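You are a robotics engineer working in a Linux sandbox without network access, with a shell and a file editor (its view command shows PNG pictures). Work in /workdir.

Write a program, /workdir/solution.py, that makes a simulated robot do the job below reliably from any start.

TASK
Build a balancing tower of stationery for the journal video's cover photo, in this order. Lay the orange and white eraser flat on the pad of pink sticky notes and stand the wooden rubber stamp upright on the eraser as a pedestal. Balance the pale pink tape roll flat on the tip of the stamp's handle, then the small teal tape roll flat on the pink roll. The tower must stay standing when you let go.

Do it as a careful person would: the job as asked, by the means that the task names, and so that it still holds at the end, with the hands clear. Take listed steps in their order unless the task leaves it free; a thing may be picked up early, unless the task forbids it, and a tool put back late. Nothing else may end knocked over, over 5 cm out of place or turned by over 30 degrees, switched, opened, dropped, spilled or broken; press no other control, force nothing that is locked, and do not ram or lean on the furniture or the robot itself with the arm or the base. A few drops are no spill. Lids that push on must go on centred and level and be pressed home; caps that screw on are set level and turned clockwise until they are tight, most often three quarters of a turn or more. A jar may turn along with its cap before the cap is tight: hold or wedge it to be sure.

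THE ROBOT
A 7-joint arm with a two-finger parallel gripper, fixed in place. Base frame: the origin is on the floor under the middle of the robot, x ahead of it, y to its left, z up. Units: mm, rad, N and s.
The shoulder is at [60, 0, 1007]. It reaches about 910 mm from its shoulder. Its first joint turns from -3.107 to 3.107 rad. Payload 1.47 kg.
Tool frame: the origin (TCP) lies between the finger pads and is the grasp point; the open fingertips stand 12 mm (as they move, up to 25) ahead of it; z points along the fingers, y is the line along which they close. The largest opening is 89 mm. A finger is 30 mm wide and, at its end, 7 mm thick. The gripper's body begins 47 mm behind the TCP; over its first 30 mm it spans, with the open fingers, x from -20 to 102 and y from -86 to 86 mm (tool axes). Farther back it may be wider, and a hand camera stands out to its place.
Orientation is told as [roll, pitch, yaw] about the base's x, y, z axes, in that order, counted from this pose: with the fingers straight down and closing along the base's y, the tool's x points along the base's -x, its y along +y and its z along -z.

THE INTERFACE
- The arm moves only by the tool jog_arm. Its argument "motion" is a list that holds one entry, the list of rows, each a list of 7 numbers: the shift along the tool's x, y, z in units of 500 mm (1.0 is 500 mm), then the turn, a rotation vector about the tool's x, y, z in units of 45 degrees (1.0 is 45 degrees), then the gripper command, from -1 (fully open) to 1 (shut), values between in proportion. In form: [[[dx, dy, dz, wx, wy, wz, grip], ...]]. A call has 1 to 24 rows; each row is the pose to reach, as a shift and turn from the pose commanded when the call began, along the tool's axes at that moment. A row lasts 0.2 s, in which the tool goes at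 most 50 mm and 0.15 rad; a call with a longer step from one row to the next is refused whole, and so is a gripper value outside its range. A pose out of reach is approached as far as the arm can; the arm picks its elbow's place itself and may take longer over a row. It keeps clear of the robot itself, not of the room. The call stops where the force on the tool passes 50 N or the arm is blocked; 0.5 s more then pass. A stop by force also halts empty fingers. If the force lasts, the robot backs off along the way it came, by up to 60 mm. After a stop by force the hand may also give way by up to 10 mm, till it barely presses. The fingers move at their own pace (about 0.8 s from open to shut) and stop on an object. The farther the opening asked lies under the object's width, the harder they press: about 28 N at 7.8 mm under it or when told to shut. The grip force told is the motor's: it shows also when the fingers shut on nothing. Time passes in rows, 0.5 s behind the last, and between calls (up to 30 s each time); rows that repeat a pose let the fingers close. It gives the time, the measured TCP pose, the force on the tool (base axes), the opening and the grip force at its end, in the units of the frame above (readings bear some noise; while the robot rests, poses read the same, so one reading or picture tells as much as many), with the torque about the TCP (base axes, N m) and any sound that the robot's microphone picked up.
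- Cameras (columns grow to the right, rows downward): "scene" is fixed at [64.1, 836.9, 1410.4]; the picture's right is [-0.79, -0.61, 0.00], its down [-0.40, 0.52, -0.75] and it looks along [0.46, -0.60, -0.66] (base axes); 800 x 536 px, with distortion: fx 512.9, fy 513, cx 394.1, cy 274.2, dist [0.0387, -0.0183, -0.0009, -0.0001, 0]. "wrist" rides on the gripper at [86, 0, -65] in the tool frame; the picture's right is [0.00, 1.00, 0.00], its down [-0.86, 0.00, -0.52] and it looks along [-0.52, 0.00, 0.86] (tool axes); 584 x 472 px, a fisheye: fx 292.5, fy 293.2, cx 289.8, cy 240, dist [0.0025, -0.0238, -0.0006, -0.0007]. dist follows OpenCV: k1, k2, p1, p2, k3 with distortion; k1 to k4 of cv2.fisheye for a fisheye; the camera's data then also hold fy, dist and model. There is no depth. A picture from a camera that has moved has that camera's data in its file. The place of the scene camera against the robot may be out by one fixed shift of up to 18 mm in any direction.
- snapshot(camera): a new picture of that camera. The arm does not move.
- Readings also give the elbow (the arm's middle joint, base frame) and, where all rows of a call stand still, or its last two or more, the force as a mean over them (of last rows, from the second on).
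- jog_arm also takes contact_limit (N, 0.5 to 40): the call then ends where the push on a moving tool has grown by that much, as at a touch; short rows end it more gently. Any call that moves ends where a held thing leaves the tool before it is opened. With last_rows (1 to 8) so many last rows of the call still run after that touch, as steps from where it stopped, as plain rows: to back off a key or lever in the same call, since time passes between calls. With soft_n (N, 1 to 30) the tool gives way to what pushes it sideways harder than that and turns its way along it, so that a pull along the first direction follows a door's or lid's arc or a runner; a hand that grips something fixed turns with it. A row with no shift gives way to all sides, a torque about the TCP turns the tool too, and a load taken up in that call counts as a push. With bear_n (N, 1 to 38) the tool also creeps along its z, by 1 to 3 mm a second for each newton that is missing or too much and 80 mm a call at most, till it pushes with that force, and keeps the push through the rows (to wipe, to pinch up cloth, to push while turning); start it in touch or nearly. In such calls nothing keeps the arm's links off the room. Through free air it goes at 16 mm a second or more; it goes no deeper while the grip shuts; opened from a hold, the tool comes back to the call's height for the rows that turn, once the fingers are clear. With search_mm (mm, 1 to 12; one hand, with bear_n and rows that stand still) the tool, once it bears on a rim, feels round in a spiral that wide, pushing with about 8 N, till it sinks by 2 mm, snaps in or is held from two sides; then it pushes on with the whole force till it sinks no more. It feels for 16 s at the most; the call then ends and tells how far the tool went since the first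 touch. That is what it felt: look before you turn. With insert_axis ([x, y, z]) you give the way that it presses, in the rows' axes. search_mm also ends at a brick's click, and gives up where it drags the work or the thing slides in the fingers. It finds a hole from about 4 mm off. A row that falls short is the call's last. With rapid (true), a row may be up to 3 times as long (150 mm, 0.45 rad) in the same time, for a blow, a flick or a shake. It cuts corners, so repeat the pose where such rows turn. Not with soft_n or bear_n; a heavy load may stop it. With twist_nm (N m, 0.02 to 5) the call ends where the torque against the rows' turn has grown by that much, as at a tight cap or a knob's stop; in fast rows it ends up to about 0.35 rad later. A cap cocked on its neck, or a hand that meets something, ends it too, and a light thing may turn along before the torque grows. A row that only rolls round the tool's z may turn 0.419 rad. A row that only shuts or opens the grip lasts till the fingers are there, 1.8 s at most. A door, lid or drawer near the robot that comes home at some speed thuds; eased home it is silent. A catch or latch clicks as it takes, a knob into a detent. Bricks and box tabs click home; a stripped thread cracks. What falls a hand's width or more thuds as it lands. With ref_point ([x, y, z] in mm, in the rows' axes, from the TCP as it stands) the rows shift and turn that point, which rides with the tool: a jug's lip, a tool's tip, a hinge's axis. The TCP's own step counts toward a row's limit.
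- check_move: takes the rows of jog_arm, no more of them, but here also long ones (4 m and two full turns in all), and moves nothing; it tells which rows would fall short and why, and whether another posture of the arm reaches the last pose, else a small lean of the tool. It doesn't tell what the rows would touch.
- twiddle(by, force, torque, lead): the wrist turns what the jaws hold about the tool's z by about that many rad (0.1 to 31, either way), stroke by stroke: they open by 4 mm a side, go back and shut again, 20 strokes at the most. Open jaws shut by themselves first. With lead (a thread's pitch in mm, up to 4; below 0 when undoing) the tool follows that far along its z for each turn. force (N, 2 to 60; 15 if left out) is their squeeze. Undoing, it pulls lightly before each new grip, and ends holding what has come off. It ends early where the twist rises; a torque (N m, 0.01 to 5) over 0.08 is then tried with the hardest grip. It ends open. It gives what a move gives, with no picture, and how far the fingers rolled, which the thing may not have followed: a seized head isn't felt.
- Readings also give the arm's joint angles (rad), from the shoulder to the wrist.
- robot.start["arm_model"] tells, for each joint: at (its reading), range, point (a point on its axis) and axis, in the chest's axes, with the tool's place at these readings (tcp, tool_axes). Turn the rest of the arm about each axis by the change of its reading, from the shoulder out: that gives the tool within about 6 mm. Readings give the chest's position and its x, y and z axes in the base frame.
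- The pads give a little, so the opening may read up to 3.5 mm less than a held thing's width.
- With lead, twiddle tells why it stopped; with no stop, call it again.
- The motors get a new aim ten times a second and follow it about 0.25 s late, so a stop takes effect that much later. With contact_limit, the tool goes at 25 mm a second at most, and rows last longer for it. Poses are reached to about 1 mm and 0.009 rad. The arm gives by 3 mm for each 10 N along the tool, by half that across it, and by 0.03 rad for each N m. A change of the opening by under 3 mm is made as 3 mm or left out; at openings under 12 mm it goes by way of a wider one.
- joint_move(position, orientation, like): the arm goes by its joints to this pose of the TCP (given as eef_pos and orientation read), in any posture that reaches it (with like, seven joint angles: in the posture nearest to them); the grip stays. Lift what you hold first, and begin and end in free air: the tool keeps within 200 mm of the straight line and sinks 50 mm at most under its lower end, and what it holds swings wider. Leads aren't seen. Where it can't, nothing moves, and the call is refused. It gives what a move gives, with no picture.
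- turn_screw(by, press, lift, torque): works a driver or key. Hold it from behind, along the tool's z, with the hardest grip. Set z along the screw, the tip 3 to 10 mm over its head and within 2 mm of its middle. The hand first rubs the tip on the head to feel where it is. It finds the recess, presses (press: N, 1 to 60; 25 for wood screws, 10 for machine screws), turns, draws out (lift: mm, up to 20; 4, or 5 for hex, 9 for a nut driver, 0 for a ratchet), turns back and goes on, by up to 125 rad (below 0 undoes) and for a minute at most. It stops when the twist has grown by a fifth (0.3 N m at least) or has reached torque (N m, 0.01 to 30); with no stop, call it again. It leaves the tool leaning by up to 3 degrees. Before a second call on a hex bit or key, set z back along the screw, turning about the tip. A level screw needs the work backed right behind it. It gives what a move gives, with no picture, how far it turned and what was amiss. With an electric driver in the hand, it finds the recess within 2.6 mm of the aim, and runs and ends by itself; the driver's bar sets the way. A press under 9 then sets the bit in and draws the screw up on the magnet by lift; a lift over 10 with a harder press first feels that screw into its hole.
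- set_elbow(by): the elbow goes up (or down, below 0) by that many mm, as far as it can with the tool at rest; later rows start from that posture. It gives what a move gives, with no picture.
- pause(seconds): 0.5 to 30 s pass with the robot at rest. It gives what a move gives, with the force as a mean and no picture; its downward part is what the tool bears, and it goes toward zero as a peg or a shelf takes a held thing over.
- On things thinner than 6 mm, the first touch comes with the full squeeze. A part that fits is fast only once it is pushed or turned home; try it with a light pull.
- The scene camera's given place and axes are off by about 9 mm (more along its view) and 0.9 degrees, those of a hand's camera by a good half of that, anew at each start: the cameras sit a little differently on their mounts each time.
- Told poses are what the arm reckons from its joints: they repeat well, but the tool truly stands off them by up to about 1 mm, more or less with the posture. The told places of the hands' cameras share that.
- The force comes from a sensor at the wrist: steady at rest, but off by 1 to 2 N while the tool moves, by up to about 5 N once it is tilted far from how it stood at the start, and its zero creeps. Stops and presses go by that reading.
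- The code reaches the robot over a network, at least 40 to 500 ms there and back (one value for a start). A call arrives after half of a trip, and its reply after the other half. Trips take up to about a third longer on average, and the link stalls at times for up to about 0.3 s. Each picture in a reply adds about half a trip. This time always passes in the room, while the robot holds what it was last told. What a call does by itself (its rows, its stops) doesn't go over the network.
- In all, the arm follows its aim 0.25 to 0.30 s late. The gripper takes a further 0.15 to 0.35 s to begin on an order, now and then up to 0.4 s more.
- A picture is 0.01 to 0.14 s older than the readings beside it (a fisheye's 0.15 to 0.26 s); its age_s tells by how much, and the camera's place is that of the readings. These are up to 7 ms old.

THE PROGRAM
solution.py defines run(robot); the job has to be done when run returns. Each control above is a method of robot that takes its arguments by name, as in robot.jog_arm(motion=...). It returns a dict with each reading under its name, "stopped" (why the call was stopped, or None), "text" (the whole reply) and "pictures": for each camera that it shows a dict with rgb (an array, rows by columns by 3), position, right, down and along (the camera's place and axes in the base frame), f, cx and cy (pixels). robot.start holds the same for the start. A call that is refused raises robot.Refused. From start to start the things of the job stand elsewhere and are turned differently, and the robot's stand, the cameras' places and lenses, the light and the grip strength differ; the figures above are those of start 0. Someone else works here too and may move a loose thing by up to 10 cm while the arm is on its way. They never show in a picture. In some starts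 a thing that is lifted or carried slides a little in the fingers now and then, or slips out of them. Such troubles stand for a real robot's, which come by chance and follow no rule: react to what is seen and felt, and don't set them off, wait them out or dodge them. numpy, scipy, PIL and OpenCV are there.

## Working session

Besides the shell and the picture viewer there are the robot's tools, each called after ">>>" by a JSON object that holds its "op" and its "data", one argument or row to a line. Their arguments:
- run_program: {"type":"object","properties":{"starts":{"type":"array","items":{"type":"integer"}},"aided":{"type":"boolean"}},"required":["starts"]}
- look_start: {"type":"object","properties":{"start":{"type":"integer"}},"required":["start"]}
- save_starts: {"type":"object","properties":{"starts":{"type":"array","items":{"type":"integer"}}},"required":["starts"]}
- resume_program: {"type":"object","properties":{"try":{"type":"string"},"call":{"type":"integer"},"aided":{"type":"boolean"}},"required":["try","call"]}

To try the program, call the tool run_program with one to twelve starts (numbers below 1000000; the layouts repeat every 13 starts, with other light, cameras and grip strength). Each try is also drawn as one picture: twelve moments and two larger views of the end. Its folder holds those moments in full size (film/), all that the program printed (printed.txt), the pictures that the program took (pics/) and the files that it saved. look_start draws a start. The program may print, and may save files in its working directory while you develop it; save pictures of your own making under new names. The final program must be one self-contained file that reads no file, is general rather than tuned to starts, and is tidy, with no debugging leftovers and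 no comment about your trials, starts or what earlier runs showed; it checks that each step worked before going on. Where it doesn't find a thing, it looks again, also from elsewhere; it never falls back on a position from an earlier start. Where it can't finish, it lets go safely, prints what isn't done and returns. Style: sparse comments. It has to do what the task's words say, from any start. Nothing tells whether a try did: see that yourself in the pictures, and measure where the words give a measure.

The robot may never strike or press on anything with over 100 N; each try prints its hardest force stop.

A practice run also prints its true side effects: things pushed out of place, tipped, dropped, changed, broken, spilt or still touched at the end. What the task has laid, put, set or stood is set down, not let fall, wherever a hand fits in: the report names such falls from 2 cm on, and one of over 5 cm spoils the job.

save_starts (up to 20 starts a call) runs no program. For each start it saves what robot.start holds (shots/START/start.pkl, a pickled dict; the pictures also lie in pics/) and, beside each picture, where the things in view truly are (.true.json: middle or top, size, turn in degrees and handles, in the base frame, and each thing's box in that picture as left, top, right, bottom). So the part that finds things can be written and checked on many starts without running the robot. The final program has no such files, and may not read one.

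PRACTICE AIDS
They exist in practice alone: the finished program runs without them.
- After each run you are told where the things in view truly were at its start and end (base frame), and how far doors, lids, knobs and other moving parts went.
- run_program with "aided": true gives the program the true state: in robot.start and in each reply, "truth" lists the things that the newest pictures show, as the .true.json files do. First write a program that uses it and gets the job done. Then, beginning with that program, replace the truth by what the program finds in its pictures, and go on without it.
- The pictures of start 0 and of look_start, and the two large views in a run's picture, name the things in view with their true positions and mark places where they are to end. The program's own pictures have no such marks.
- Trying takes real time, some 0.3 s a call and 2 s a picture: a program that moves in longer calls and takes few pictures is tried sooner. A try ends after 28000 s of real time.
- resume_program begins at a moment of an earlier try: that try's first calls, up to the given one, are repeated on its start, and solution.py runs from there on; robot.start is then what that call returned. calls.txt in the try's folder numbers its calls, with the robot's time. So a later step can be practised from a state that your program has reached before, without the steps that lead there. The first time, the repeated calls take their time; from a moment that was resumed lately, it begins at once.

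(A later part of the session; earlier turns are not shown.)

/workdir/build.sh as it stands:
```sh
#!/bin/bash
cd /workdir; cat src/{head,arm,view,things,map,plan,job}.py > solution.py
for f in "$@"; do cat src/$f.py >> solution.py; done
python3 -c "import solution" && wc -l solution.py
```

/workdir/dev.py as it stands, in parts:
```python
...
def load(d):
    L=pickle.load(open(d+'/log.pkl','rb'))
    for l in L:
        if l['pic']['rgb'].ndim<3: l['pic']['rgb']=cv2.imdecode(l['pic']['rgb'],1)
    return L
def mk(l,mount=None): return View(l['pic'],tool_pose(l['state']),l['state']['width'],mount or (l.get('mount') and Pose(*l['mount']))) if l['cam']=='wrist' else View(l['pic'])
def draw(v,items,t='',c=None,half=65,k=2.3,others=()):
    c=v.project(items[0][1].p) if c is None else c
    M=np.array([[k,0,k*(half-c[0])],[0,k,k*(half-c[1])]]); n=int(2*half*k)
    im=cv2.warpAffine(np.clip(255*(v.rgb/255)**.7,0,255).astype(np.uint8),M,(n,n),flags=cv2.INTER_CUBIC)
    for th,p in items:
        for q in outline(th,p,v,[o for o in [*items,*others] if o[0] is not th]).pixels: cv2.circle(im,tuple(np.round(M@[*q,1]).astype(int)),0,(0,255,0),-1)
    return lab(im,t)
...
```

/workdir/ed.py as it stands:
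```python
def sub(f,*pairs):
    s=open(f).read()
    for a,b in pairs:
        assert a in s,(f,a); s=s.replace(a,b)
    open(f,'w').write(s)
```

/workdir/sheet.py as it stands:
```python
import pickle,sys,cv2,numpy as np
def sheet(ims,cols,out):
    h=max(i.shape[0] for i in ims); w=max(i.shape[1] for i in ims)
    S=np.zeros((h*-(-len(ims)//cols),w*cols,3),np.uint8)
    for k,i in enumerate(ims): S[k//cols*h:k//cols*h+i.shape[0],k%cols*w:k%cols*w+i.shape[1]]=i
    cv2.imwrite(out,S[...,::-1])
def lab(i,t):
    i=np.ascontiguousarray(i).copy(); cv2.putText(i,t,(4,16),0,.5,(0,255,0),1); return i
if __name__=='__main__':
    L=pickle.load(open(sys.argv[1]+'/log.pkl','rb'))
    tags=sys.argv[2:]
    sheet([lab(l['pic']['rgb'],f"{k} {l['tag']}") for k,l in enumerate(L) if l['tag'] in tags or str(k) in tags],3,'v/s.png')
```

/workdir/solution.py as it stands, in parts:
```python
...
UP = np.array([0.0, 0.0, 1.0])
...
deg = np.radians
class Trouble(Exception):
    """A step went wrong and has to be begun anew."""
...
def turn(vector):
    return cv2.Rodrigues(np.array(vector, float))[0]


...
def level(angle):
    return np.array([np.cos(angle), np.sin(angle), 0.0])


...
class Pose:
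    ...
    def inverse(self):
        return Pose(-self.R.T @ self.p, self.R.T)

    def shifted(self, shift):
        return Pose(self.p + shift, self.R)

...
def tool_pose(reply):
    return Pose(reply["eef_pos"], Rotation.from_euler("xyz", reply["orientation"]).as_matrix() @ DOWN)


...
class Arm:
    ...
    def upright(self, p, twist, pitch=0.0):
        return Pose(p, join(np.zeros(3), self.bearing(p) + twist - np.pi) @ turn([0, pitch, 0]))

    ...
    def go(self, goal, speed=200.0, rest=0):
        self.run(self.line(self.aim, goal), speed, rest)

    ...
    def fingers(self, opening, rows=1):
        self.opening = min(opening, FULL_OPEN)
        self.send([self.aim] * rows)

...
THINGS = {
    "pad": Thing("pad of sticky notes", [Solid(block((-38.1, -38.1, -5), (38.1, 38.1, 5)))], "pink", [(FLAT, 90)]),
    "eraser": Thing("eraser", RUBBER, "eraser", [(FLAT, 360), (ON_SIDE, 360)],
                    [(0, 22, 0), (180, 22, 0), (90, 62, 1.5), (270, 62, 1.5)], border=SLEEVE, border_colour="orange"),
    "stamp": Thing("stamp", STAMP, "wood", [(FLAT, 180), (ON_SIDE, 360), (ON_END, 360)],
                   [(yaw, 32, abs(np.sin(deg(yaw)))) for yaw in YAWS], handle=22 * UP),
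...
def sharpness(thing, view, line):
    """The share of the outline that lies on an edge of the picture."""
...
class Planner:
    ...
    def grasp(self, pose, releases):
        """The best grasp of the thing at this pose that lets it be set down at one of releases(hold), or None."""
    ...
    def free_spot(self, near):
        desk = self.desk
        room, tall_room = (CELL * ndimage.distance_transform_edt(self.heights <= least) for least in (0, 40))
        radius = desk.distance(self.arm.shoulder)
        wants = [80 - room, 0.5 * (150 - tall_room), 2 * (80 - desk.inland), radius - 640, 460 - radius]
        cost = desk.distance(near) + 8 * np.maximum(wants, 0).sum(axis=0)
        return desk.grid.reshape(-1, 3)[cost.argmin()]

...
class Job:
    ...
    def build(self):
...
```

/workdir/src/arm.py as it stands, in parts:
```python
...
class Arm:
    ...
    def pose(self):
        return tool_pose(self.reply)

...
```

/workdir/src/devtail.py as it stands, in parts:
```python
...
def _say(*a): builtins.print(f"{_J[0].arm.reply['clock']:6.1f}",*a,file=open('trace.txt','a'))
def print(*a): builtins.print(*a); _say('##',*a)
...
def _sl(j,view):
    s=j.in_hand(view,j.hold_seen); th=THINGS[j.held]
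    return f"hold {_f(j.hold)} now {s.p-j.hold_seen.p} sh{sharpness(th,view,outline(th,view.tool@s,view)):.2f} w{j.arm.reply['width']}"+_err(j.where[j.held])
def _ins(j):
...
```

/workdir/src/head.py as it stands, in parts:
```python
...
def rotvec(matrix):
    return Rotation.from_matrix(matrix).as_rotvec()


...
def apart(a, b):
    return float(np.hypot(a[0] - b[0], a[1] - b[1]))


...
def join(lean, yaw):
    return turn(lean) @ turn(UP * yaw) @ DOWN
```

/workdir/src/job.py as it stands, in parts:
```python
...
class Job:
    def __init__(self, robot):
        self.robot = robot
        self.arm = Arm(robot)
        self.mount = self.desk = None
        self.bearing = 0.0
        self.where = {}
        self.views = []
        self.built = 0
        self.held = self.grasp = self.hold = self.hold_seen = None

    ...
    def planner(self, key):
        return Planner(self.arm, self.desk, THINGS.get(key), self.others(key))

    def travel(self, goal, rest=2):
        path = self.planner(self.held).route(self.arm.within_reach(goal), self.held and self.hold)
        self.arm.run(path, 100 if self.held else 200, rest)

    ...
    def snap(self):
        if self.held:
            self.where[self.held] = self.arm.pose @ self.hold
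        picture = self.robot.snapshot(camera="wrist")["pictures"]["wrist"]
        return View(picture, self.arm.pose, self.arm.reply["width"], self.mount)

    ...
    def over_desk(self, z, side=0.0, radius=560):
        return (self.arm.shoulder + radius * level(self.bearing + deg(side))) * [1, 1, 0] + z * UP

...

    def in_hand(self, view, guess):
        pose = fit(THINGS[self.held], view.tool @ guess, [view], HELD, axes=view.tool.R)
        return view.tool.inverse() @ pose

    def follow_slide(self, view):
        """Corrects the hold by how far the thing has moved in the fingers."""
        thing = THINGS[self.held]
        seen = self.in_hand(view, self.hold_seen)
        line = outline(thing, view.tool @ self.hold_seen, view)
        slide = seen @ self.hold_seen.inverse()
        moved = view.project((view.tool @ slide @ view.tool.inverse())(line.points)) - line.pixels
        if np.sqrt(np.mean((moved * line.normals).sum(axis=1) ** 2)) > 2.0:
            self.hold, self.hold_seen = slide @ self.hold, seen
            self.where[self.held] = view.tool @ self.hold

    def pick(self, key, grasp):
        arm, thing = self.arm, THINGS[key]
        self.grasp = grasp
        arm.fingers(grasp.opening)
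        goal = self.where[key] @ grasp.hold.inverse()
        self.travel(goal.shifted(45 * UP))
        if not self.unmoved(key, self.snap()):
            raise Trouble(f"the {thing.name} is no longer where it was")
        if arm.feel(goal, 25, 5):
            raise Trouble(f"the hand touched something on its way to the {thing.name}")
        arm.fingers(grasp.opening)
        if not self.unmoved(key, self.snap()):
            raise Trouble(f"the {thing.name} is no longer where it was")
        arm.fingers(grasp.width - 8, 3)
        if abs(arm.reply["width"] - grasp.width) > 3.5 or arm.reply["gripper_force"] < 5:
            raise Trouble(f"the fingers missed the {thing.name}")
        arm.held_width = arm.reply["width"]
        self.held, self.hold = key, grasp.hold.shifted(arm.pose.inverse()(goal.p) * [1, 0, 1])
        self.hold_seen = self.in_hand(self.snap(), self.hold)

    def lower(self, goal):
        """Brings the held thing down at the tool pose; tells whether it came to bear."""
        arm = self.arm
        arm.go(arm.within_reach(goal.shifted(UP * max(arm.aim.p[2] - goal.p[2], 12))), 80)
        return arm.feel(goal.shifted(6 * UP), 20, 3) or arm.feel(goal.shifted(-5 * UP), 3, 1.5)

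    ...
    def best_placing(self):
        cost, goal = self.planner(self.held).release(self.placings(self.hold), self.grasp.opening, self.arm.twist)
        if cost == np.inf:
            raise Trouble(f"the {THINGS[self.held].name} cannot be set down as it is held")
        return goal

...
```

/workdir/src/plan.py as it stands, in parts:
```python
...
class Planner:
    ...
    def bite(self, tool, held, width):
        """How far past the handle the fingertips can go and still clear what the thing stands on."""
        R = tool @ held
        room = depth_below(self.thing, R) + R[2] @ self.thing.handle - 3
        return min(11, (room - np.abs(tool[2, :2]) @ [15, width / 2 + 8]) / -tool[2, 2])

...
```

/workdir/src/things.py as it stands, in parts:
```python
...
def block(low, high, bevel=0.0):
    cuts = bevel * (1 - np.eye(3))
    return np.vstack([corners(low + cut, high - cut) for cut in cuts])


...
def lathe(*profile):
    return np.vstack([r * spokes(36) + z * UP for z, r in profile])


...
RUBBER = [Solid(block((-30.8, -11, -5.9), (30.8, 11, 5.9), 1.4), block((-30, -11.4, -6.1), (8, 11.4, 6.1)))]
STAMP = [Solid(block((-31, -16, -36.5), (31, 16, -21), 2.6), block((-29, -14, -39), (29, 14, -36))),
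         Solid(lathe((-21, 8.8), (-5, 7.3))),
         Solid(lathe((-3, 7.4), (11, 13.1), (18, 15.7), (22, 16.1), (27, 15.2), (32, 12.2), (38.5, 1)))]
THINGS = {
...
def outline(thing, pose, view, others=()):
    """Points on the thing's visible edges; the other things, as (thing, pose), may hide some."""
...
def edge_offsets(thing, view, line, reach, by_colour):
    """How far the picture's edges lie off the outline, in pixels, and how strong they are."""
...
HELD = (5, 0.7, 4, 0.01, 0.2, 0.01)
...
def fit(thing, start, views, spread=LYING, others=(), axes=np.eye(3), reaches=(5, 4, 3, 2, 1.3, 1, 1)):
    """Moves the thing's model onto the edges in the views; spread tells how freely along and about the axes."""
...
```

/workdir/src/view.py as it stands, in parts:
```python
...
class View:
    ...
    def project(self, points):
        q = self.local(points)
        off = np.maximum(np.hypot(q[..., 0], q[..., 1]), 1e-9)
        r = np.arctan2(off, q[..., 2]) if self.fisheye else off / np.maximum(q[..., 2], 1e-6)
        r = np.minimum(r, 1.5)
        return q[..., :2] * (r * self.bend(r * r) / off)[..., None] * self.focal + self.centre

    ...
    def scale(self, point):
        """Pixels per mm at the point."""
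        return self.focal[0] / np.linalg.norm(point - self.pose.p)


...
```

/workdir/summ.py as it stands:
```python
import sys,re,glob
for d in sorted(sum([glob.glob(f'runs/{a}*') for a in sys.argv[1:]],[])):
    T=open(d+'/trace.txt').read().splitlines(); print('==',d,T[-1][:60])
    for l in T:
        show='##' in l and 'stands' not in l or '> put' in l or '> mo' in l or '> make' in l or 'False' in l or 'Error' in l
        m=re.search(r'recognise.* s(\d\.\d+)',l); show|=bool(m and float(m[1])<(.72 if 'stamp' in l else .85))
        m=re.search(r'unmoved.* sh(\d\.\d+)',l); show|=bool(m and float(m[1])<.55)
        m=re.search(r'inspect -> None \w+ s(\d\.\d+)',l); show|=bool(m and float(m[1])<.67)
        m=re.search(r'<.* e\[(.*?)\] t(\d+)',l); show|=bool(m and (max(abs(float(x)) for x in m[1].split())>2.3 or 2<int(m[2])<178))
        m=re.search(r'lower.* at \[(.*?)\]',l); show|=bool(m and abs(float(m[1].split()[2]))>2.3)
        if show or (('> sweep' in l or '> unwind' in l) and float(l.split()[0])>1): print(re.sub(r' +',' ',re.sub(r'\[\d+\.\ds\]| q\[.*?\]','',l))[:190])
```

>>> {"op": "run_program", "data": {
  "starts": [26,27,29,30,31,33],
  "aided": true
}}

```text
start 26: the program ran to its end; ended at 249 s after 129 calls; force stops 0; side effects: none; picture: runs/007_start26/film.png
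truly, at the start (base frame, mm): eraser middle [660.0, 369.0, 756.0], turned -94.0 degrees; sticky notes middle [544.0, 489.0, 755.0], turned 131.0 degrees; rubber stamp middle [749.0, 237.0, 789.0], turned -150.0 degrees; washi tape roll middle [742.0, 38.0, 757.0], turned 79.0 degrees; washi tape roll middle [364.0, 650.0, 757.0], turned 79.0 degrees; washi tape roll middle [445.0, 573.0, 757.0], turned -45.0 degrees
truly, at the end (base frame, mm): eraser middle [544.0, 489.0, 766.0], turned -138.0 degrees; sticky notes middle [544.0, 489.0, 755.0], turned 131.0 degrees; rubber stamp middle [544.0, 490.0, 811.0], turned -137.0 degrees; washi tape roll middle [544.0, 490.0, 850.0], turned 154.0 degrees; washi tape roll middle [544.0, 490.0, 865.0], turned 52.0 degrees; magenta gel pen cap middle [675.0, 680.0, 885.0], turned 112.0 degrees; black fineliner cap middle [699.0, 671.0, 879.0], turned 109.0 degrees; washi tape roll middle [445.0, 573.0, 757.0], turned -45.0 degrees; purple pen cap middle [681.0, 523.0, 755.0], turned 77.0 degrees; pink highlighter cap middle [665.0, 714.0, 866.0], turned 122.0 degrees; blue fineliner cap middle [724.0, 680.0, 879.0], turned 127.0 degrees; purple-ink brush pen middle [591.0, 651.0, 761.0], turned 44.0 degrees; magenta gel pen middle [681.0, 687.0, 827.0], turned 112.0 degrees; black fineliner middle [700.0, 680.0, 824.0], turned 109.0 degrees; grey fineliner cap middle [676.0, 744.0, 879.0], turned -145.0 degrees; pencil middle [749.0, 467.0, 754.0], turned 33.0 degrees
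truly, parts that move: thermal printer design dial turns from -45 (shut) to 45 (open) degrees: -0 at the start, -0 to -0 on the way, -0 at the end; print key slides from 0 (shut) to 2 (open) mm: -0 at the start, -0 to -0 on the way, -0 at the end; thermal printer power switch slides from 0 (shut) to 10 (open) mm: 0 at the start, 0 to 0 on the way, 0 at the end; october page turns from 0 (shut) to 178 (open) degrees: -0 at the start, -0 to -0 on the way, -0 at the end; blank page turns from 0 (shut) to 178 (open) degrees: -0 at the start, -0 to -0 on the way, -0 at the end; tracker page fold turns from 0 (shut) to 60 (open) degrees: 0 at the start, 0 to 0 on the way, 0 at the end; tracker page turns from 0 (shut) to 124 (open) degrees: -0.3 at the start, -0.3 to -0.3 on the way, -0.3 at the end; tracker page fold turns from 0 (shut) to 60 (open) degrees: -0.6 at the start, -0.6 to -0.6 on the way, -0.6 at the end
The tower stands.

start 27: the program ran to its end; ended at 220 s after 127 calls; force stops 0; side effects: none; picture: runs/007_start27/film.png
truly, at the start (base frame, mm): eraser middle [602.0, 240.0, 756.0], turned -77.0 degrees; sticky notes middle [403.0, 398.0, 755.0], turned -65.0 degrees; rubber stamp middle [649.0, 94.0, 789.0], turned -61.0 degrees; washi tape roll middle [759.0, 135.0, 757.0], turned -177.0 degrees; washi tape roll middle [318.0, 477.0, 757.0], turned -128.0 degrees; washi tape roll middle [532.0, 487.0, 757.0], turned -45.0 degrees
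truly, at the end (base frame, mm): eraser middle [403.0, 397.0, 766.0], turned -65.0 degrees; sticky notes middle [403.0, 398.0, 755.0], turned -65.0 degrees; rubber stamp middle [402.0, 398.0, 811.0], turned -66.0 degrees; washi tape roll middle [403.0, 398.0, 850.0], turned -135.0 degrees; washi tape roll middle [402.0, 398.0, 865.0], turned -139.0 degrees; washi tape roll middle [532.0, 487.0, 757.0], turned -45.0 degrees; purple pen cap middle [681.0, 523.0, 755.0], turned 77.0 degrees; purple-ink brush pen middle [591.0, 651.0, 761.0], turned 44.0 degrees; magenta gel pen cap middle [675.0, 680.0, 885.0], turned 112.0 degrees; striped planet sticker middle [418.0, 742.0, 766.0], turned -45.0 degrees; black fineliner cap middle [699.0, 671.0, 879.0], turned 109.0 degrees; pencil middle [749.0, 467.0, 754.0], turned 33.0 degrees; pink highlighter cap middle [665.0, 714.0, 866.0], turned 122.0 degrees; october page middle [548.0, 732.0, 757.0], turned to -0.0 degrees (shut 0.0, open 178.0); blank page middle [548.0, 732.0, 756.0], turned to -0.0 degrees (shut 0.0, open 178.0); bullet journal middle [548.0, 732.0, 753.0], turned -45.0 degrees
truly, parts that move: thermal printer design dial turns from -45 (shut) to 45 (open) degrees: -0 at the start, -0 to -0 on the way, -0 at the end; print key slides from 0 (shut) to 2 (open) mm: -0 at the start, -0 to -0 on the way, -0 at the end; thermal printer power switch slides from 0 (shut) to 10 (open) mm: 0 at the start, 0 to 0 on the way, 0 at the end; october page turns from 0 (shut) to 178 (open) degrees: -0 at the start, -0 to -0 on the way, -0 at the end; blank page turns from 0 (shut) to 178 (open) degrees: -0 at the start, -0 to -0 on the way, -0 at the end; tracker page fold turns from 0 (shut) to 60 (open) degrees: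 0 at the start, 0 to 0 on the way, 0 at the end; tracker page turns from 0 (shut) to 124 (open) degrees: -0.3 at the start, -0.3 to -0.3 on the way, -0.3 at the end; tracker page fold turns from 0 (shut) to 60 (open) degrees: -0.6 at the start, -0.6 to -0.6 on the way, -0.6 at the end
The tower stands.

start 29: the program ran to its end; ended at 251 s after 143 calls; force stops 0; side effects: none; picture: runs/007_start29/film.png
truly, at the start (base frame, mm): eraser middle [537.0, 420.0, 756.0], turned 1.0 degrees; sticky notes middle [421.0, 489.0, 755.0], turned -154.0 degrees; rubber stamp middle [592.0, 458.0, 789.0], turned -52.0 degrees; washi tape roll middle [769.0, 182.0, 757.0], turned 172.0 degrees; washi tape roll middle [529.0, 509.0, 757.0], turned 67.0 degrees
truly, at the end (base frame, mm): eraser middle [420.0, 489.0, 766.0], turned -63.0 degrees; sticky notes middle [421.0, 489.0, 755.0], turned -154.0 degrees; rubber stamp middle [419.0, 491.0, 811.0], turned -63.0 degrees; washi tape roll middle [419.0, 491.0, 850.0], turned -120.0 degrees; washi tape roll middle [420.0, 491.0, 865.0], turned 74.0 degrees; washi tape roll middle [389.0, 629.0, 757.0], turned -45.0 degrees; striped planet sticker middle [454.0, 707.0, 766.0], turned -45.0 degrees; coral sunburst sticker middle [434.0, 724.0, 766.0], turned -45.0 degrees; slim teal star sticker middle [457.0, 730.0, 766.0], turned -45.0 degrees; purple-ink brush pen middle [627.0, 616.0, 761.0], turned 44.0 degrees; magenta gel pen cap middle [710.0, 645.0, 885.0], turned 112.0 degrees; october page middle [584.0, 696.0, 757.0], turned to -0.0 degrees (shut 0.0, open 178.0); blank page middle [584.0, 696.0, 756.0], turned to -0.0 degrees (shut 0.0, open 178.0); bullet journal middle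 [583.0, 697.0, 753.0], turned -45.0 degrees; black fineliner cap middle [735.0, 635.0, 879.0], turned 109.0 degrees; tracker page middle [530.0, 750.0, 761.0], turned to -0.3 degrees (shut 0.0, open 124.0)
truly, parts that move: thermal printer design dial turns from -45 (shut) to 45 (open) degrees: -0 at the start, -0 to -0 on the way, -0 at the end; print key slides from 0 (shut) to 2 (open) mm: -0 at the start, -0 to -0 on the way, -0 at the end; thermal printer power switch slides from 0 (shut) to 10 (open) mm: 0 at the start, 0 to 0 on the way, 0 at the end; october page turns from 0 (shut) to 178 (open) degrees: -0 at the start, -0 to -0 on the way, -0 at the end; blank page turns from 0 (shut) to 178 (open) degrees: -0 at the start, -0 to -0 on the way, -0 at the end; tracker page turns from 0 (shut) to 124 (open) degrees: -0.3 at the start, -0.3 to -0.3 on the way, -0.3 at the end; tracker page fold turns from 0 (shut) to 60 (open) degrees: 0 at the start, 0 to 0 on the way, 0 at the end; tracker page fold turns from 0 (shut) to 60 (open) degrees: 0 at the start, 0 to 0 on the way, 0 at the end
Beginning the step anew: the pink roll is no longer where it was.
The tower stands.

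start 30: the program ran to its end; ended at 264 s after 147 calls; force stops 0; side effects: none; picture: runs/007_start30/film.png
truly, at the start (base frame, mm): eraser middle [589.0, 147.0, 756.0], turned 151.0 degrees; sticky notes middle [279.0, 480.0, 755.0], turned -167.0 degrees; rubber stamp middle [623.0, 267.0, 789.0], turned 100.0 degrees; washi tape roll middle [531.0, 469.0, 757.0], turned 38.0 degrees; washi tape roll middle [438.0, 409.0, 757.0], turned 117.0 degrees
truly, at the end (base frame, mm): eraser middle [278.0, 481.0, 766.0], turned -167.0 degrees; sticky notes middle [279.0, 480.0, 755.0], turned -167.0 degrees; rubber stamp middle [276.0, 482.0, 811.0], turned -168.0 degrees; washi tape roll middle [276.0, 482.0, 850.0], turned 56.0 degrees; washi tape roll middle [276.0, 481.0, 865.0], turned 132.0 degrees; washi tape roll middle [387.0, 632.0, 757.0], turned -45.0 degrees; striped planet sticker middle [454.0, 707.0, 766.0], turned -45.0 degrees; coral sunburst sticker middle [434.0, 724.0, 766.0], turned -45.0 degrees; slim teal star sticker middle [457.0, 730.0, 766.0], turned -45.0 degrees; gold tassel middle [323.0, 812.0, 751.0], turned -25.0 degrees; tracker page fold middle [522.0, 758.0, 764.0], turned to 0.0 degrees (shut 0.0, open 60.0); tracker page fold middle [505.0, 776.0, 766.0], turned to -0.6 degrees (shut 0.0, open 60.0); tracker page middle [530.0, 750.0, 761.0], turned to -0.3 degrees (shut 0.0, open 124.0); cherry sticker middle [339.0, 843.0, 758.0], turned -49.0 degrees; sticker pack end flap middle [332.0, 849.0, 759.0], turned to -0.0 degrees (shut 0.0, open 178.0)
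truly, parts that move: october page turns from 0 (shut) to 178 (open) degrees: -0 at the start, -0 to -0 on the way, -0 at the end; thermal printer design dial turns from -45 (shut) to 45 (open) degrees: -0 at the start, -0 to -0 on the way, -0 at the end; tracker page turns from 0 (shut) to 124 (open) degrees: -0.3 at the start, -0.3 to -0.3 on the way, -0.3 at the end; tracker page fold turns from 0 (shut) to 60 (open) degrees: 0 at the start, 0 to 0 on the way, 0 at the end; tracker page fold turns from 0 (shut) to 60 (open) degrees: -0.6 at the start, -0.6 to -0.6 on the way, -0.6 at the end; journal cover turns from 179 (shut) to 0 (open) degrees: -0 at the start, -0 to -0 on the way, -0 at the end; print key slides from 0 (shut) to 2 (open) mm: -0 at the start, -0 to -0 on the way, -0 at the end; thermal printer power switch slides from 0 (shut) to 10 (open) mm: 0 at the start, 0 to 0 on the way, 0 at the end
Beginning the step anew: the eraser is no longer where it was.
The tower stands.

start 31: the program ran to its end; ended at 250 s after 128 calls; force stops 0; side effects: none; picture: runs/007_start31/film.png
truly, at the start (base frame, mm): eraser middle [537.0, 306.0, 756.0], turned -49.0 degrees; sticky notes middle [582.0, 444.0, 755.0], turned 131.0 degrees; rubber stamp middle [437.0, 467.0, 789.0], turned -125.0 degrees; washi tape roll middle [575.0, 240.0, 757.0], turned 7.0 degrees; washi tape roll middle [350.0, 472.0, 757.0], turned -117.0 degrees
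truly, at the end (base frame, mm): eraser middle [582.0, 444.0, 766.0], turned 41.0 degrees; sticky notes middle [582.0, 444.0, 755.0], turned 131.0 degrees; rubber stamp middle [583.0, 444.0, 811.0], turned -139.0 degrees; washi tape roll middle [583.0, 444.0, 850.0], turned 23.0 degrees; washi tape roll middle [582.0, 444.0, 865.0], turned -123.0 degrees; magenta gel pen cap middle [675.0, 680.0, 885.0], turned 112.0 degrees; purple pen cap middle [681.0, 523.0, 755.0], turned 77.0 degrees; black fineliner cap middle [699.0, 671.0, 879.0], turned 109.0 degrees; blue fineliner cap middle [724.0, 680.0, 879.0], turned 127.0 degrees; pencil middle [749.0, 467.0, 754.0], turned 33.0 degrees; washi tape roll middle [445.0, 574.0, 757.0], turned -45.0 degrees; pink highlighter cap middle [665.0, 714.0, 866.0], turned 122.0 degrees; purple-ink brush pen middle [591.0, 651.0, 761.0], turned 44.0 degrees; magenta gel pen middle [681.0, 687.0, 827.0], turned 112.0 degrees; black fineliner middle [700.0, 680.0, 824.0], turned 109.0 degrees; blue fineliner middle [719.0, 687.0, 824.0], turned 127.0 degrees
truly, parts that move: october page turns from 0 (shut) to 178 (open) degrees: -0 at the start, -0 to -0 on the way, -0 at the end; blank page turns from 0 (shut) to 178 (open) degrees: -0 at the start, -0 to -0 on the way, -0 at the end; thermal printer design dial turns from -45 (shut) to 45 (open) degrees: -0 at the start, -0 to -0 on the way, -0 at the end; print key slides from 0 (shut) to 2 (open) mm: -0 at the start, -0 to -0 on the way, -0 at the end; thermal printer power switch slides from 0 (shut) to 10 (open) mm: 0 at the start, 0 to 0 on the way, 0 at the end; tracker page turns from 0 (shut) to 124 (open) degrees: -0.3 at the start, -0.3 to -0.3 on the way, -0.3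 at the end; tracker page fold turns from 0 (shut) to 60 (open) degrees: 0 at the start, 0 to 0 on the way, 0 at the end; tracker page fold turns from 0 (shut) to 60 (open) degrees: -0.6 at the start, -0.6 to -0.6 on the way, -0.6 at the end
The tower stands.

start 33: the program ran to its end; ended at 407 s after 217 calls; force stops 0; side effects: none; picture: runs/007_start33/film.png
truly, at the start (base frame, mm): eraser middle [527.0, 14.0, 756.0], turned -149.0 degrees; sticky notes middle [441.0, 316.0, 755.0], turned 62.0 degrees; rubber stamp middle [622.0, 52.0, 789.0], turned -113.0 degrees; washi tape roll middle [705.0, 52.0, 757.0], turned -127.0 degrees; washi tape roll middle [98.0, 405.0, 757.0], turned 51.0 degrees
truly, at the end (base frame, mm): eraser middle [440.0, 316.0, 766.0], turned -28.0 degrees; sticky notes middle [441.0, 316.0, 755.0], turned 62.0 degrees; rubber stamp middle [440.0, 316.0, 811.0], turned 149.0 degrees; washi tape roll middle [440.0, 316.0, 850.0], turned -91.0 degrees; washi tape roll middle [440.0, 315.0, 865.0], turned 4.0 degrees; magenta gel pen cap middle [534.0, 539.0, 885.0], turned 112.0 degrees; black fineliner cap middle [558.0, 529.0, 879.0], turned 109.0 degrees; purple pen cap middle [539.0, 381.0, 755.0], turned 77.0 degrees; washi tape roll middle [340.0, 395.0, 757.0], turned -45.0 degrees; blue fineliner cap middle [583.0, 538.0, 879.0], turned 127.0 degrees; pencil middle [608.0, 326.0, 754.0], turned 33.0 degrees; pink highlighter cap middle [523.0, 573.0, 866.0], turned 122.0 degrees; purple-ink brush pen middle [450.0, 509.0, 761.0], turned 44.0 degrees; magenta gel pen middle [540.0, 546.0, 827.0], turned 112.0 degrees; black fineliner middle [558.0, 538.0, 824.0], turned 109.0 degrees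; grey fineliner cap middle [535.0, 602.0, 879.0], turned -145.0 degrees
truly, parts that move: thermal printer design dial turns from -45 (shut) to 45 (open) degrees: -0 at the start, -0 to -0 on the way, -0 at the end; print key slides from 0 (shut) to 2 (open) mm: -0 at the start, -0 to -0 on the way, -0 at the end; thermal printer lid turns from 0 (shut) to 105 (open) degrees: -0 at the start, -0 to -0 on the way, -0 at the end; thermal printer power switch slides from 0 (shut) to 10 (open) mm: 0 at the start, 0 to 0 on the way, 0 at the end; october page turns from 0 (shut) to 178 (open) degrees: -0 at the start, -0 to -0 on the way, -0 at the end; blank page turns from 0 (shut) to 178 (open) degrees: -0 at the start, -0 to -0 on the way, -0 at the end; tracker page fold turns from 0 (shut) to 60 (open) degrees: 0 at the start, 0 to 0 on the way, 0 at the end; tracker page fold turns from 0 (shut) to 60 (open) degrees: -0.6 at the start, -0.6 to -0.6 on the way, -0.6 at the end
Beginning the step anew: the held thing slipped out of the fingers.
Beginning the step anew: the stamp is not in its place.
Beginning the step anew: the pink roll is no longer where it was.
Beginning the step anew: the held thing slipped out of the fingers.
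The tower stands.
```

```bash
cd /workdir && python3 summ.py 007
```

```text
== runs/007_start26  248.6 end
== runs/007_start27  219.7 end
 113.3 follow_slide v24 -> None hold [-1.3 0.3 39.4] y0 t0.7 now [-0.3 0.1 0.6] sh0.77 w31.3 <rubber e[ 0.9 -0.7 -2.6] t0> 
 120.8 lower [403. 398.2 851. ] y115 t0.7 -> True at [-0.3 0.6 -3.6] F[0.1, 0.0, 0.2] 
 121.6 follow_slide v25 -> None hold [-1.3 0.3 39.4] y0 t0.7 now [-2.2 0. 3.3] sh0.76 w31.3 <rubber e[ 1.4 0.1 -3. ] t0> 
== runs/007_start29  250.6 end
 113.8 follow_slide v24 -> None hold [-2.1 -0. 40.1] y-0 t1.6 now [-0.2 -0. 0.3] sh0.80 w31.2 <rubber e[ 1.8 -1.9 -5. ] t0> 
 122.2 lower [419.4 491.4 851.3] y116 t1.6 -> True at [-0. -0.3 -4.3] F[0.0, 0.1, 0.5] 
 123.0 follow_slide v25 -> None hold [-2.1 -0. 40.1] y-0 t1.6 now [-1.6 -0.1 2.6] sh0.75 w31.2 <rubber e[ 1.9 -2.9 -4. ] t2> 
 148.6 unmoved pink v30 -> False d[-5.1 0.7 0. ] n79 sh0.06 ag0.00 <washi e[-60.2 44.4 0.3] t0> 
 148.6 ## Beginning the step anew: the pink roll is no longer where it was.
== runs/007_start30  263.8 end
 61.3 unmoved eraser v13 -> False d[-3.6 -0.1 -0. ] n64 sh0.17 ag0.00 <eraser e[-63.2 52.6 0. ] t0> 
 61.3 ## Beginning the step anew: the eraser is no longer where it was.
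== runs/007_start31  250.2 end
 57.8 recognise stamp [437. 466.8 789.2] -> [436.9 466.7 789.2] y56 t0.0 s0.61 <rubber e[-0.1 -0.3 0.2] t0> 
== runs/007_start33  406.6 end
 61.5 recognise pink [704.8 52.1 757.5] -> [705. 52. 757.5] y1 t0.0 s0.49 <washi e[-0. -0. -0.] t0> 
 134.6 ## Beginning the step anew: the held thing slipped out of the fingers.
 174.5 follow_slide v30 -> None hold [-6.1 -0.8 42.5] y0 t5.4 now [-0.7 0.1 1. ] sh0.74 w31.3 <rubber e[-5.1 3.6 -8.2] t1> 
 179.2 follow_slide v31 -> None hold [-5.8 -2.2 41.1] y-1 t7.3 now [-0.3 -0. 0.7] sh0.68 w31.3 <rubber e[-4.8 4.5 -5.2] t6> 
 187.9 follow_slide v32 -> None hold [-5.8 -3.9 41.8] y-1 t7.3 now [-2.2 -0.3 2.1] sh0.60 w31.3 <rubber e[-5.3 4.4 -5.3] t9> 
 200.1 ## Beginning the step anew: the stamp is not in its place.
 207.0 recognise stamp [441.7 317.4 809.2] -> [445.2 311.1 811. ] y153 t0.0 s0.68 <rubber e[ 0.2 0.1 -0. ] t0> 
 259.2 unmoved pink v46 -> False d[ 1. 1.4 -0. ] n79 sh0.03 ag0.00 <washi e[ 22.6 -85.9 -0. ] t0> 
 259.2 ## Beginning the step anew: the pink roll is no longer where it was.
 294.4 ## Beginning the step anew: the held thing slipped out of the fingers.
```

```bash
cd /workdir
cat > t.py <<'E'
from dev import *
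ims=[]; th=THINGS['stamp']
for d,ids in (('007_start29',(23,24,25)),('007_start33',(29,30,31)),('007_start27',(23,24))):
    L=load('runs/'+d); l=L[ids[0]]; h=tool_pose(l['state']).inverse()@Pose(*l['where']['stamp'])
    for i in ids:
        v=mk(L[i]); ims.append(draw(v,[(th,v.tool@h)],f'{d[9:]} {i}',half=100,k=1.9))
sheet(ims,4,'v/s.png')
E
python3 t.py
```

```text
(no output)
```

View /workdir/v/s.png

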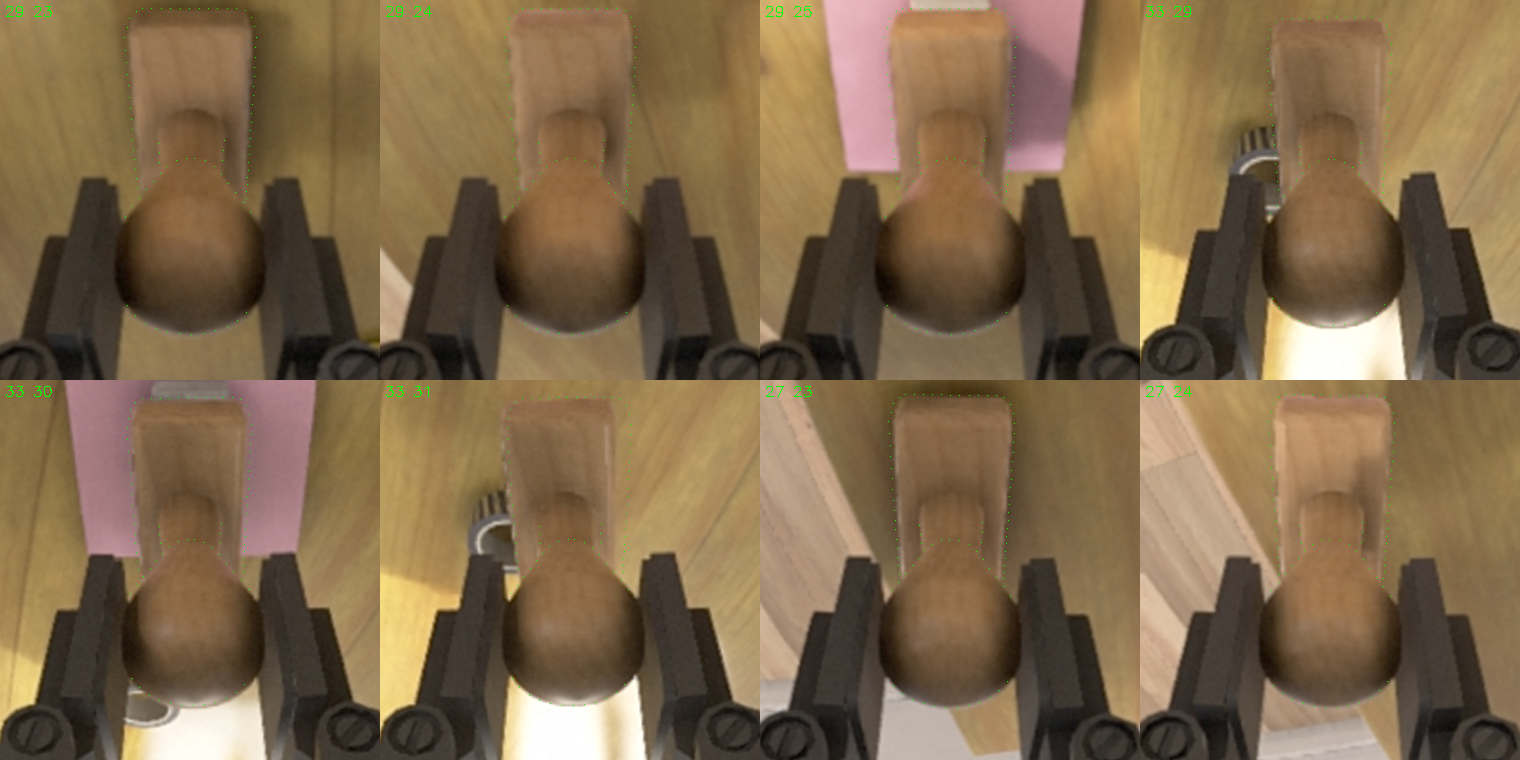

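```bash
cd /workdir && cat > t.py <<'E'
from dev import *
from collections import defaultdict
th=THINGS['stamp']; A=defaultdict(list)
for d in sorted(glob.glob('runs/00[67]_*')):
    L=load(d); h=None
    for l in L:
        if l['cam']!='wrist' or 'stamp' not in l['where']: continue
        t=[t for t in l['truth'] if t['name']=='rubber stamp']
        tool=tool_pose(l['state']); P=Pose(*l['where']['stamp'])
        if l['held']=='stamp':
            first=h is None
            if first: h=tool.inverse()@P
            P=tool@h; kind='grip' if first else 'held'
        else: h=None; kind='desk' if P.p[2]<800 else 'tower'
        if not t or t[0]['tilt']>1 or apart(P.p,tool.p)>40 or apart(P.p,t[0]['centre'])>2: continue
        v=mk(l); ln=outline(th,P,v)
        if len(ln.points)<10: continue
        o,s=edge_offsets(th,v,ln,5,0.0); q=P.inverse()(ln.points); e=P.inverse()(v.pose.p)
        for p,w,oo,ss in zip(q,ln.points,o,s):
            if ss<.12: continue
            if p[2]<-20.5:
                ax=1 if abs(p[0])<26 else 0 if abs(p[1])<11 else None
                part='corner' if ax is None else 'xy'[ax]+(' top' if p[2]>-28 else ' low' if p[2]>-37 else ' foot')
            else: part=f'z{int(p[2]//8*8):+03d}'
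            A[part,kind].append(oo/v.scale(w))
for part in sorted({k[0] for k in A}): print(part,' | '.join(f"{kind} n{len(A[part,kind])} {np.percentile(A[part,kind],[25,50,75])}" for kind in('desk','tower','grip','held') if len(A[part,kind])>15))
E
python3 t.py
```

```text
corner desk n333 [-1.31 -0.69 -0.26] | tower n895 [-1.39 -0.58  0.05] | grip n88 [-1.21 -0.84 -0.52] | held n147 [-1.32 -0.88 -0.58]
x foot desk n53 [-0.67 -0.48 -0.25] | tower n18 [-1.23 -1.08 -0.31] | grip n63 [-0.52 -0.42 -0.31] | held n99 [-0.6  -0.27 -0.12]
x low desk n171 [-0.53 -0.26 -0.09] | tower n509 [-0.62 -0.17  0.42] | grip n18 [-0.64 -0.29 -0.07] | held n36 [-0.19  0.    0.43]
x top desk n95 [-0.51 -0.21  0.07] | tower n361 [-0.65 -0.19  0.38]
y foot tower n20 [-0.97 -0.31  0.45]
y low desk n260 [-1.3  -1.1  -0.73] | tower n1142 [-1.32 -0.47  0.17]
y top desk n609 [-1.64 -0.93 -0.02] | tower n867 [-1.7  -0.93 -0.36] | grip n288 [-1.33 -0.88 -0.52] | held n474 [-1.31 -0.97 -0.63]
z+00 desk n68 [-0.85 -0.35  0.38] | tower n119 [-1.   -0.24  0.45] | grip n37 [-0.51 -0.17  0.04] | held n64 [-0.65 -0.4  -0.22]
z+08 desk n103 [-0.79 -0.44  0.04] | tower n203 [-0.74 -0.34  0.1 ] | grip n38 [-0.64 -0.25 -0.05] | held n64 [-0.63 -0.32 -0.12]
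z+16 desk n357 [-0.87 -0.4   0.16] | tower n1041 [-0.68 -0.23  0.23]
z+24 desk n337 [-0.2   0.38  0.84] | tower n654 [-0.59  0.01  0.64] | grip n27 [0.28 0.5  0.78] | held n40 [0.22 0.5  0.73]
z+32 desk n212 [0.03 0.38 0.79] | tower n406 [-0.75  0.14  0.55] | grip n80 [-0.19  0.12  0.61] | held n138 [-0.02  0.35  0.7 ]
z-08 desk n92 [-0.31 -0.08  0.47] | tower n241 [-0.01  0.26  0.55] | grip n21 [-0.46  0.03  0.25] | held n43 [-0.41  0.02  0.93]
z-16 desk n51 [-0.68 -0.18  0.39] | tower n57 [-0.73 -0.21  0.15] | grip n33 [-0.71 -0.46 -0.1 ] | held n55 [-0.76 -0.45 -0.1 ]
z-24 desk n45 [-0.75 -0.27  0.21] | tower n79 [-0.84 -0.42  0.  ] | grip n18 [-0.54 -0.09  0.23] | held n30 [-0.77 -0.49 -0.06]
```

```bash
cd /workdir && python3 - <<'E'
from ed import sub
sub('src/things.py',('''block((-31, -16, -36.5), (31, 16, -21), 2.6), block((-29, -14, -39), (29, 14, -36))''','''block((-30.8, -15, -36.5), (30.8, 15, -21), 2.6), block((-28.5, -13, -39), (28.5, 13, -36))'''),
("lathe((-21, 8.8), (-5, 7.3))","lathe((-21, 8.5), (-5, 7.2))"),
("(11, 13.1), (18, 15.7), (22, 16.1), (27, 15.2), (32, 12.2), (38.5, 1)","(11, 12.7), (18, 15.4), (22, 16), (27, 15.5), (32, 12.6), (38.8, 1)"))
sub('src/plan.py',("return min(11, ","return min(20, "))
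E
cat > t.py <<'E'
from dev import *
from collections import defaultdict
A=defaultdict(list)
for d in sorted(glob.glob('runs/00[67]_*')):
    L=load(d); h=None
    for i,l in enumerate(L):
        k=l['held']
        if not k: h=None; continue
        th=THINGS[k]; v=mk(l); first=h is None
        if first: h=v.tool.inverse()@Pose(*l['where'][k])
        g=v.tool.inverse()@fit(th,v.tool@h,[v],HELD,axes=v.tool.R)
        if first: ref=g
        m=[th.handle,-th.handle]
        px=lambda a,b:np.linalg.norm(v.project((v.tool@a)(m))-v.project((v.tool@b)(m)),axis=1)/v.scale(v.tool(a.p))
        A[k].append(np.r_[g.p-h.p,np.degrees(rotvec(g.R@h.R.T)),px(g,h),g.p-ref.p,np.degrees(rotvec(g.R@ref.R.T))[1],px(g,ref)])
        if k=='stamp': print(d[14:],i,A[k][-1].round(1))
for k in A: print(k,'\n',np.mean(A[k],0).round(1),'\n',np.abs(A[k]).max(0).round(1))
E
python3 t.py
```

```text
2 37 [-0.4  0.3  0.2 -0.1 -0.3 -0.2  0.4  0.4  0.   0.   0.   0.   0.   0. ]
2 38 [-0.6  0.1  0.4  0.1  0.5  0.1  0.3  0.1 -0.2 -0.2  0.3  0.8  0.2  0.3]
2 39 [-0.3  0.2  0.7 -0.   1.8  0.2  0.3  0.7  0.1 -0.2  0.5  2.1  0.2  0.9]
26 23 [ 1.   0.2 -1.5  0.4 -0.5 -0.7  0.5  0.2  0.   0.   0.   0.   0.   0. ]
26 24 [-0.   0.1  0.1  0.3  0.4 -0.4  0.2  0.1 -1.  -0.   1.6  0.9  0.3  0.4]
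26 25 [ 0.   0.  -0.4  0.4  0.7 -0.6  0.6  0.1 -1.  -0.1  1.2  1.3  0.3  0.3]
27 23 [ 0.7  0.2 -0.7  0.3 -0.8  0.3  0.4  0.1  0.   0.   0.   0.   0.   0. ]
27 24 [ 0.1  0.2  0.4  0.   0.2  0.1  0.4  0.4 -0.7  0.   1.1  1.   0.2  0.4]
27 25 [-0.7  0.2  1.3  0.2  0.3  0.2  0.6  0.3 -1.4 -0.   2.   1.1  0.4  0.4]
29 23 [ 0.6  0.2 -1.   0.2 -0.6 -0.4  0.4  0.3  0.   0.   0.   0.   0.   0. ]
29 24 [-0.2  0.1  0.6  0.2  0.3 -0.1  0.4  0.3 -0.8 -0.1  1.7  1.   0.6  0.6]
29 25 [-0.9  0.   1.4  0.2  0.7 -0.2  0.4  0.3 -1.5 -0.2  2.4  1.3  0.7  0.6]
30 29 [ 1.2 -0.7 -1.6  0.7 -2.6  0.4  0.4  1.1  0.   0.   0.   0.   0.   0. ]
30 30 [-1.3 -0.4  0.2  1.1  1.   0.3  1.   0.9 -2.5  0.2  1.8  3.5  1.1  0.2]
30 31 [ 0.3 -0.4 -0.1  1.2  4.2  0.2  1.   1.4 -0.9  0.2  1.5  6.8  1.1  2. ]
31 23 [-0.   0.3  0.3 -0.2 -0.5  0.4  0.4  0.4  0.   0.   0.   0.   0.   0. ]
31 24 [ 0.5  0.3 -0.7 -0.3 -0.3  0.2  0.2  0.3  0.5  0.  -0.9  0.2  0.4  0. ]
31 25 [-0.7  0.1  1.6 -0.3  0.   0.3  0.7  0.3 -0.7 -0.2  1.3  0.5  0.4  0.3]
33 23 [ 0.6  0.5 -1.  -0.1 -0.4  0.3  0.6  0.5  0.   0.   0.   0.   0.   0. ]
33 28 [-0.5  0.2 -0.   0.4  1.1 -0.2  0.8  0.1  0.   0.   0.   0.   0.   0. ]
33 29 [-0.   0.2 -0.5  0.6  0.4  0.   0.7  0.1  0.5 -0.  -0.4 -0.6  0.2  0.1]
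33 30 [-0.8  0.1  0.1  0.4  1.   0.2  0.9  0.3 -0.3 -0.1  0.1 -0.   0.2  0.2]
33 31 [-0.3 -0.8  0.3  1.6  0.4 -0.6  0.2  1.3  0.2 -1.   0.3 -0.7  0.9  1.4]
33 32 [ 0.3 -3.1  0.5  0.9 -0.5 -0.4  3.2  3.1  0.8 -3.3  0.6 -1.6  3.8  3.1]
33 39 [-0.1 -0.1 -0.2  0.2  0.8  1.2  0.5  0.1  0.   0.   0.   0.   0.   0. ]
33 40 [-0.   0.2 -0.1  0.1  0.5  1.   0.4  0.2  0.1  0.3  0.1 -0.3  0.4  0.3]
33 41 [-0.1  0.1 -0.3  0.3  0.1  1.1  0.5  0.2  0.   0.1 -0.1 -0.7  0.2  0.3]
eraser 
 [-1.   0.2  1.2  0.  -0.7  0.1  0.5  0.5 -0.2 -0.   0.2 -0.2  0.1  0.1] 
 [2.  0.4 2.3 0.1 1.3 0.2 0.8 0.8 0.8 0.1 0.8 1.  0.2 0.2]
stamp 
 [-0.1 -0.1 -0.   0.3  0.3  0.1  0.6  0.5 -0.3 -0.2  0.6  0.6  0.4  0.4] 
 [1.3 3.1 1.6 1.6 4.2 1.2 3.2 3.1 2.5 3.3 2.4 6.8 3.8 3.1]
pink 
 [-0.7  0.2  0.2  0.  -0.6  0.   0.5  0.5 -0.2  0.   0.2 -0.3  0.   0. ] 
 [1.5 0.5 1.1 0.1 1.6 0.  1.1 1.1 0.7 0.1 0.8 1.3 0.2 0.2]
teal 
 [-0.7  0.1  0.3 -0.1 -1.8 -0.   0.4  0.4  0.2  0.1 -0.3  0.6  0.1  0.1] 
 [1.6 0.4 1.6 0.2 3.6 0.  1.1 1.1 1.4 0.3 1.4 3.7 0.3 0.3]
```

```bash
cd /workdir && python3 - <<'E'
from ed import sub
s=open('src/job.py').read()
a=s.index("    def in_hand("); b=s.index("    def pick(")
s=s[:a]+'''    def follow_slide(self, view):
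        """Corrects the hold where the view shows that the thing has moved in the fingers."""
        thing, expected = THINGS[self.held], view.tool @ self.hold
        best, least = expected, 0.5
        for sunk in (0, 7, 14):
            pose = fit(thing, expected.shifted(-sunk * UP), [view], HELD, axes=view.tool.R)
            clarity = sharpness(thing, view, outline(thing, pose, view))
            if clarity > least:
                best, least = pose, clarity + 0.1
        slide = expected.inverse() @ best
        marks = np.array([thing.handle, -thing.handle])
        across = np.linalg.norm(view.project(best(marks)) - view.project(expected(marks)), axis=1) / view.scale(best.p)
        if across.max() > 1.8 or np.linalg.norm(slide.p) > 4.5 or np.linalg.norm(rotvec(slide.R)) > deg(7):
            self.hold, self.where[self.held] = view.tool.inverse() @ best, best

'''+s[b:]
open('src/job.py','w').write(s)
sub('src/job.py',("self.hold = self.hold_seen = None","self.hold = None"),("        self.hold_seen = self.in_hand(self.snap(), self.hold)\n",""),("goal.shifted(6 * UP), 20, 3","goal.shifted(7 * UP), 20, 3"))
sub('src/devtail.py',("s=j.in_hand(view,j.hold_seen); th=THINGS[j.held]","th=THINGS[j.held]; s=view.tool.inverse()@fit(th,view.tool@j.hold,[view],HELD,axes=view.tool.R)"),("{s.p-j.hold_seen.p}","{s.p-j.hold.p} {'SLID' if np.linalg.norm(j.hold.p-j.grasp.hold.p)>1.8 else ''}"))
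sub('summ.py',("or 'Error' in l","or 'Error' in l or 'SLID' in l"))
E
cat > src/chaos.py <<'E'

# practice only: stages fallen things so that the recovery can be tried
_stack=Job.stack; _done=set()
def _chaos(j):
    k=j.held; a=j.arm; rng=np.random.default_rng(int(abs(j.robot.start['pictures']['wrist']['f'])*1000)+len(_done))
    mode=_MODES.get(k); mode=mode and mode[rng.integers(len(mode))]
    if k in _done or not mode or mode=='-': _done.add(k); return _stack(j)
    _done.add(k); _say('## CHAOS',k,mode)
    if mode=='s':
        pl=j.planner(k); spot=pl.free_spot(j.over_desk(750,radius=560))
        g=a.upright(spot+UP*(110 if k=='stamp' else 90),0); j.travel(g)
        a.go(Pose(g.p,g.R@turn([deg(62)*rng.choice([-1,1]),0,0])),100); a.go(a.aim.shifted(-UP*(40 if k=='stamp' else 45)),50)
    else:
        g=j.best_placing(); off={'e':rng.uniform(30,45),'n':rng.uniform(12,30)}[mode]
        j.travel(g.shifted(UP*28+off*level(rng.uniform(0,6.28))))
    j.where[k]=a.pose@j.hold; a.held_width=None; a.fingers(j.grasp.width+(30 if mode=='s' else 8),4)
    if mode=='s': a.go(a.aim.shifted(-40*a.aim.R[:,2]+20*UP),60)
    raise Trouble('staged drop')
Job.stack=_chaos
def print(*a): _say('##',*a)
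E
./build.sh devtail chaos; echo "_MODES=dict(eraser='s',stamp='s',pink='s',teal='-')" >> solution.py
```

```text
1379 solution.py
```

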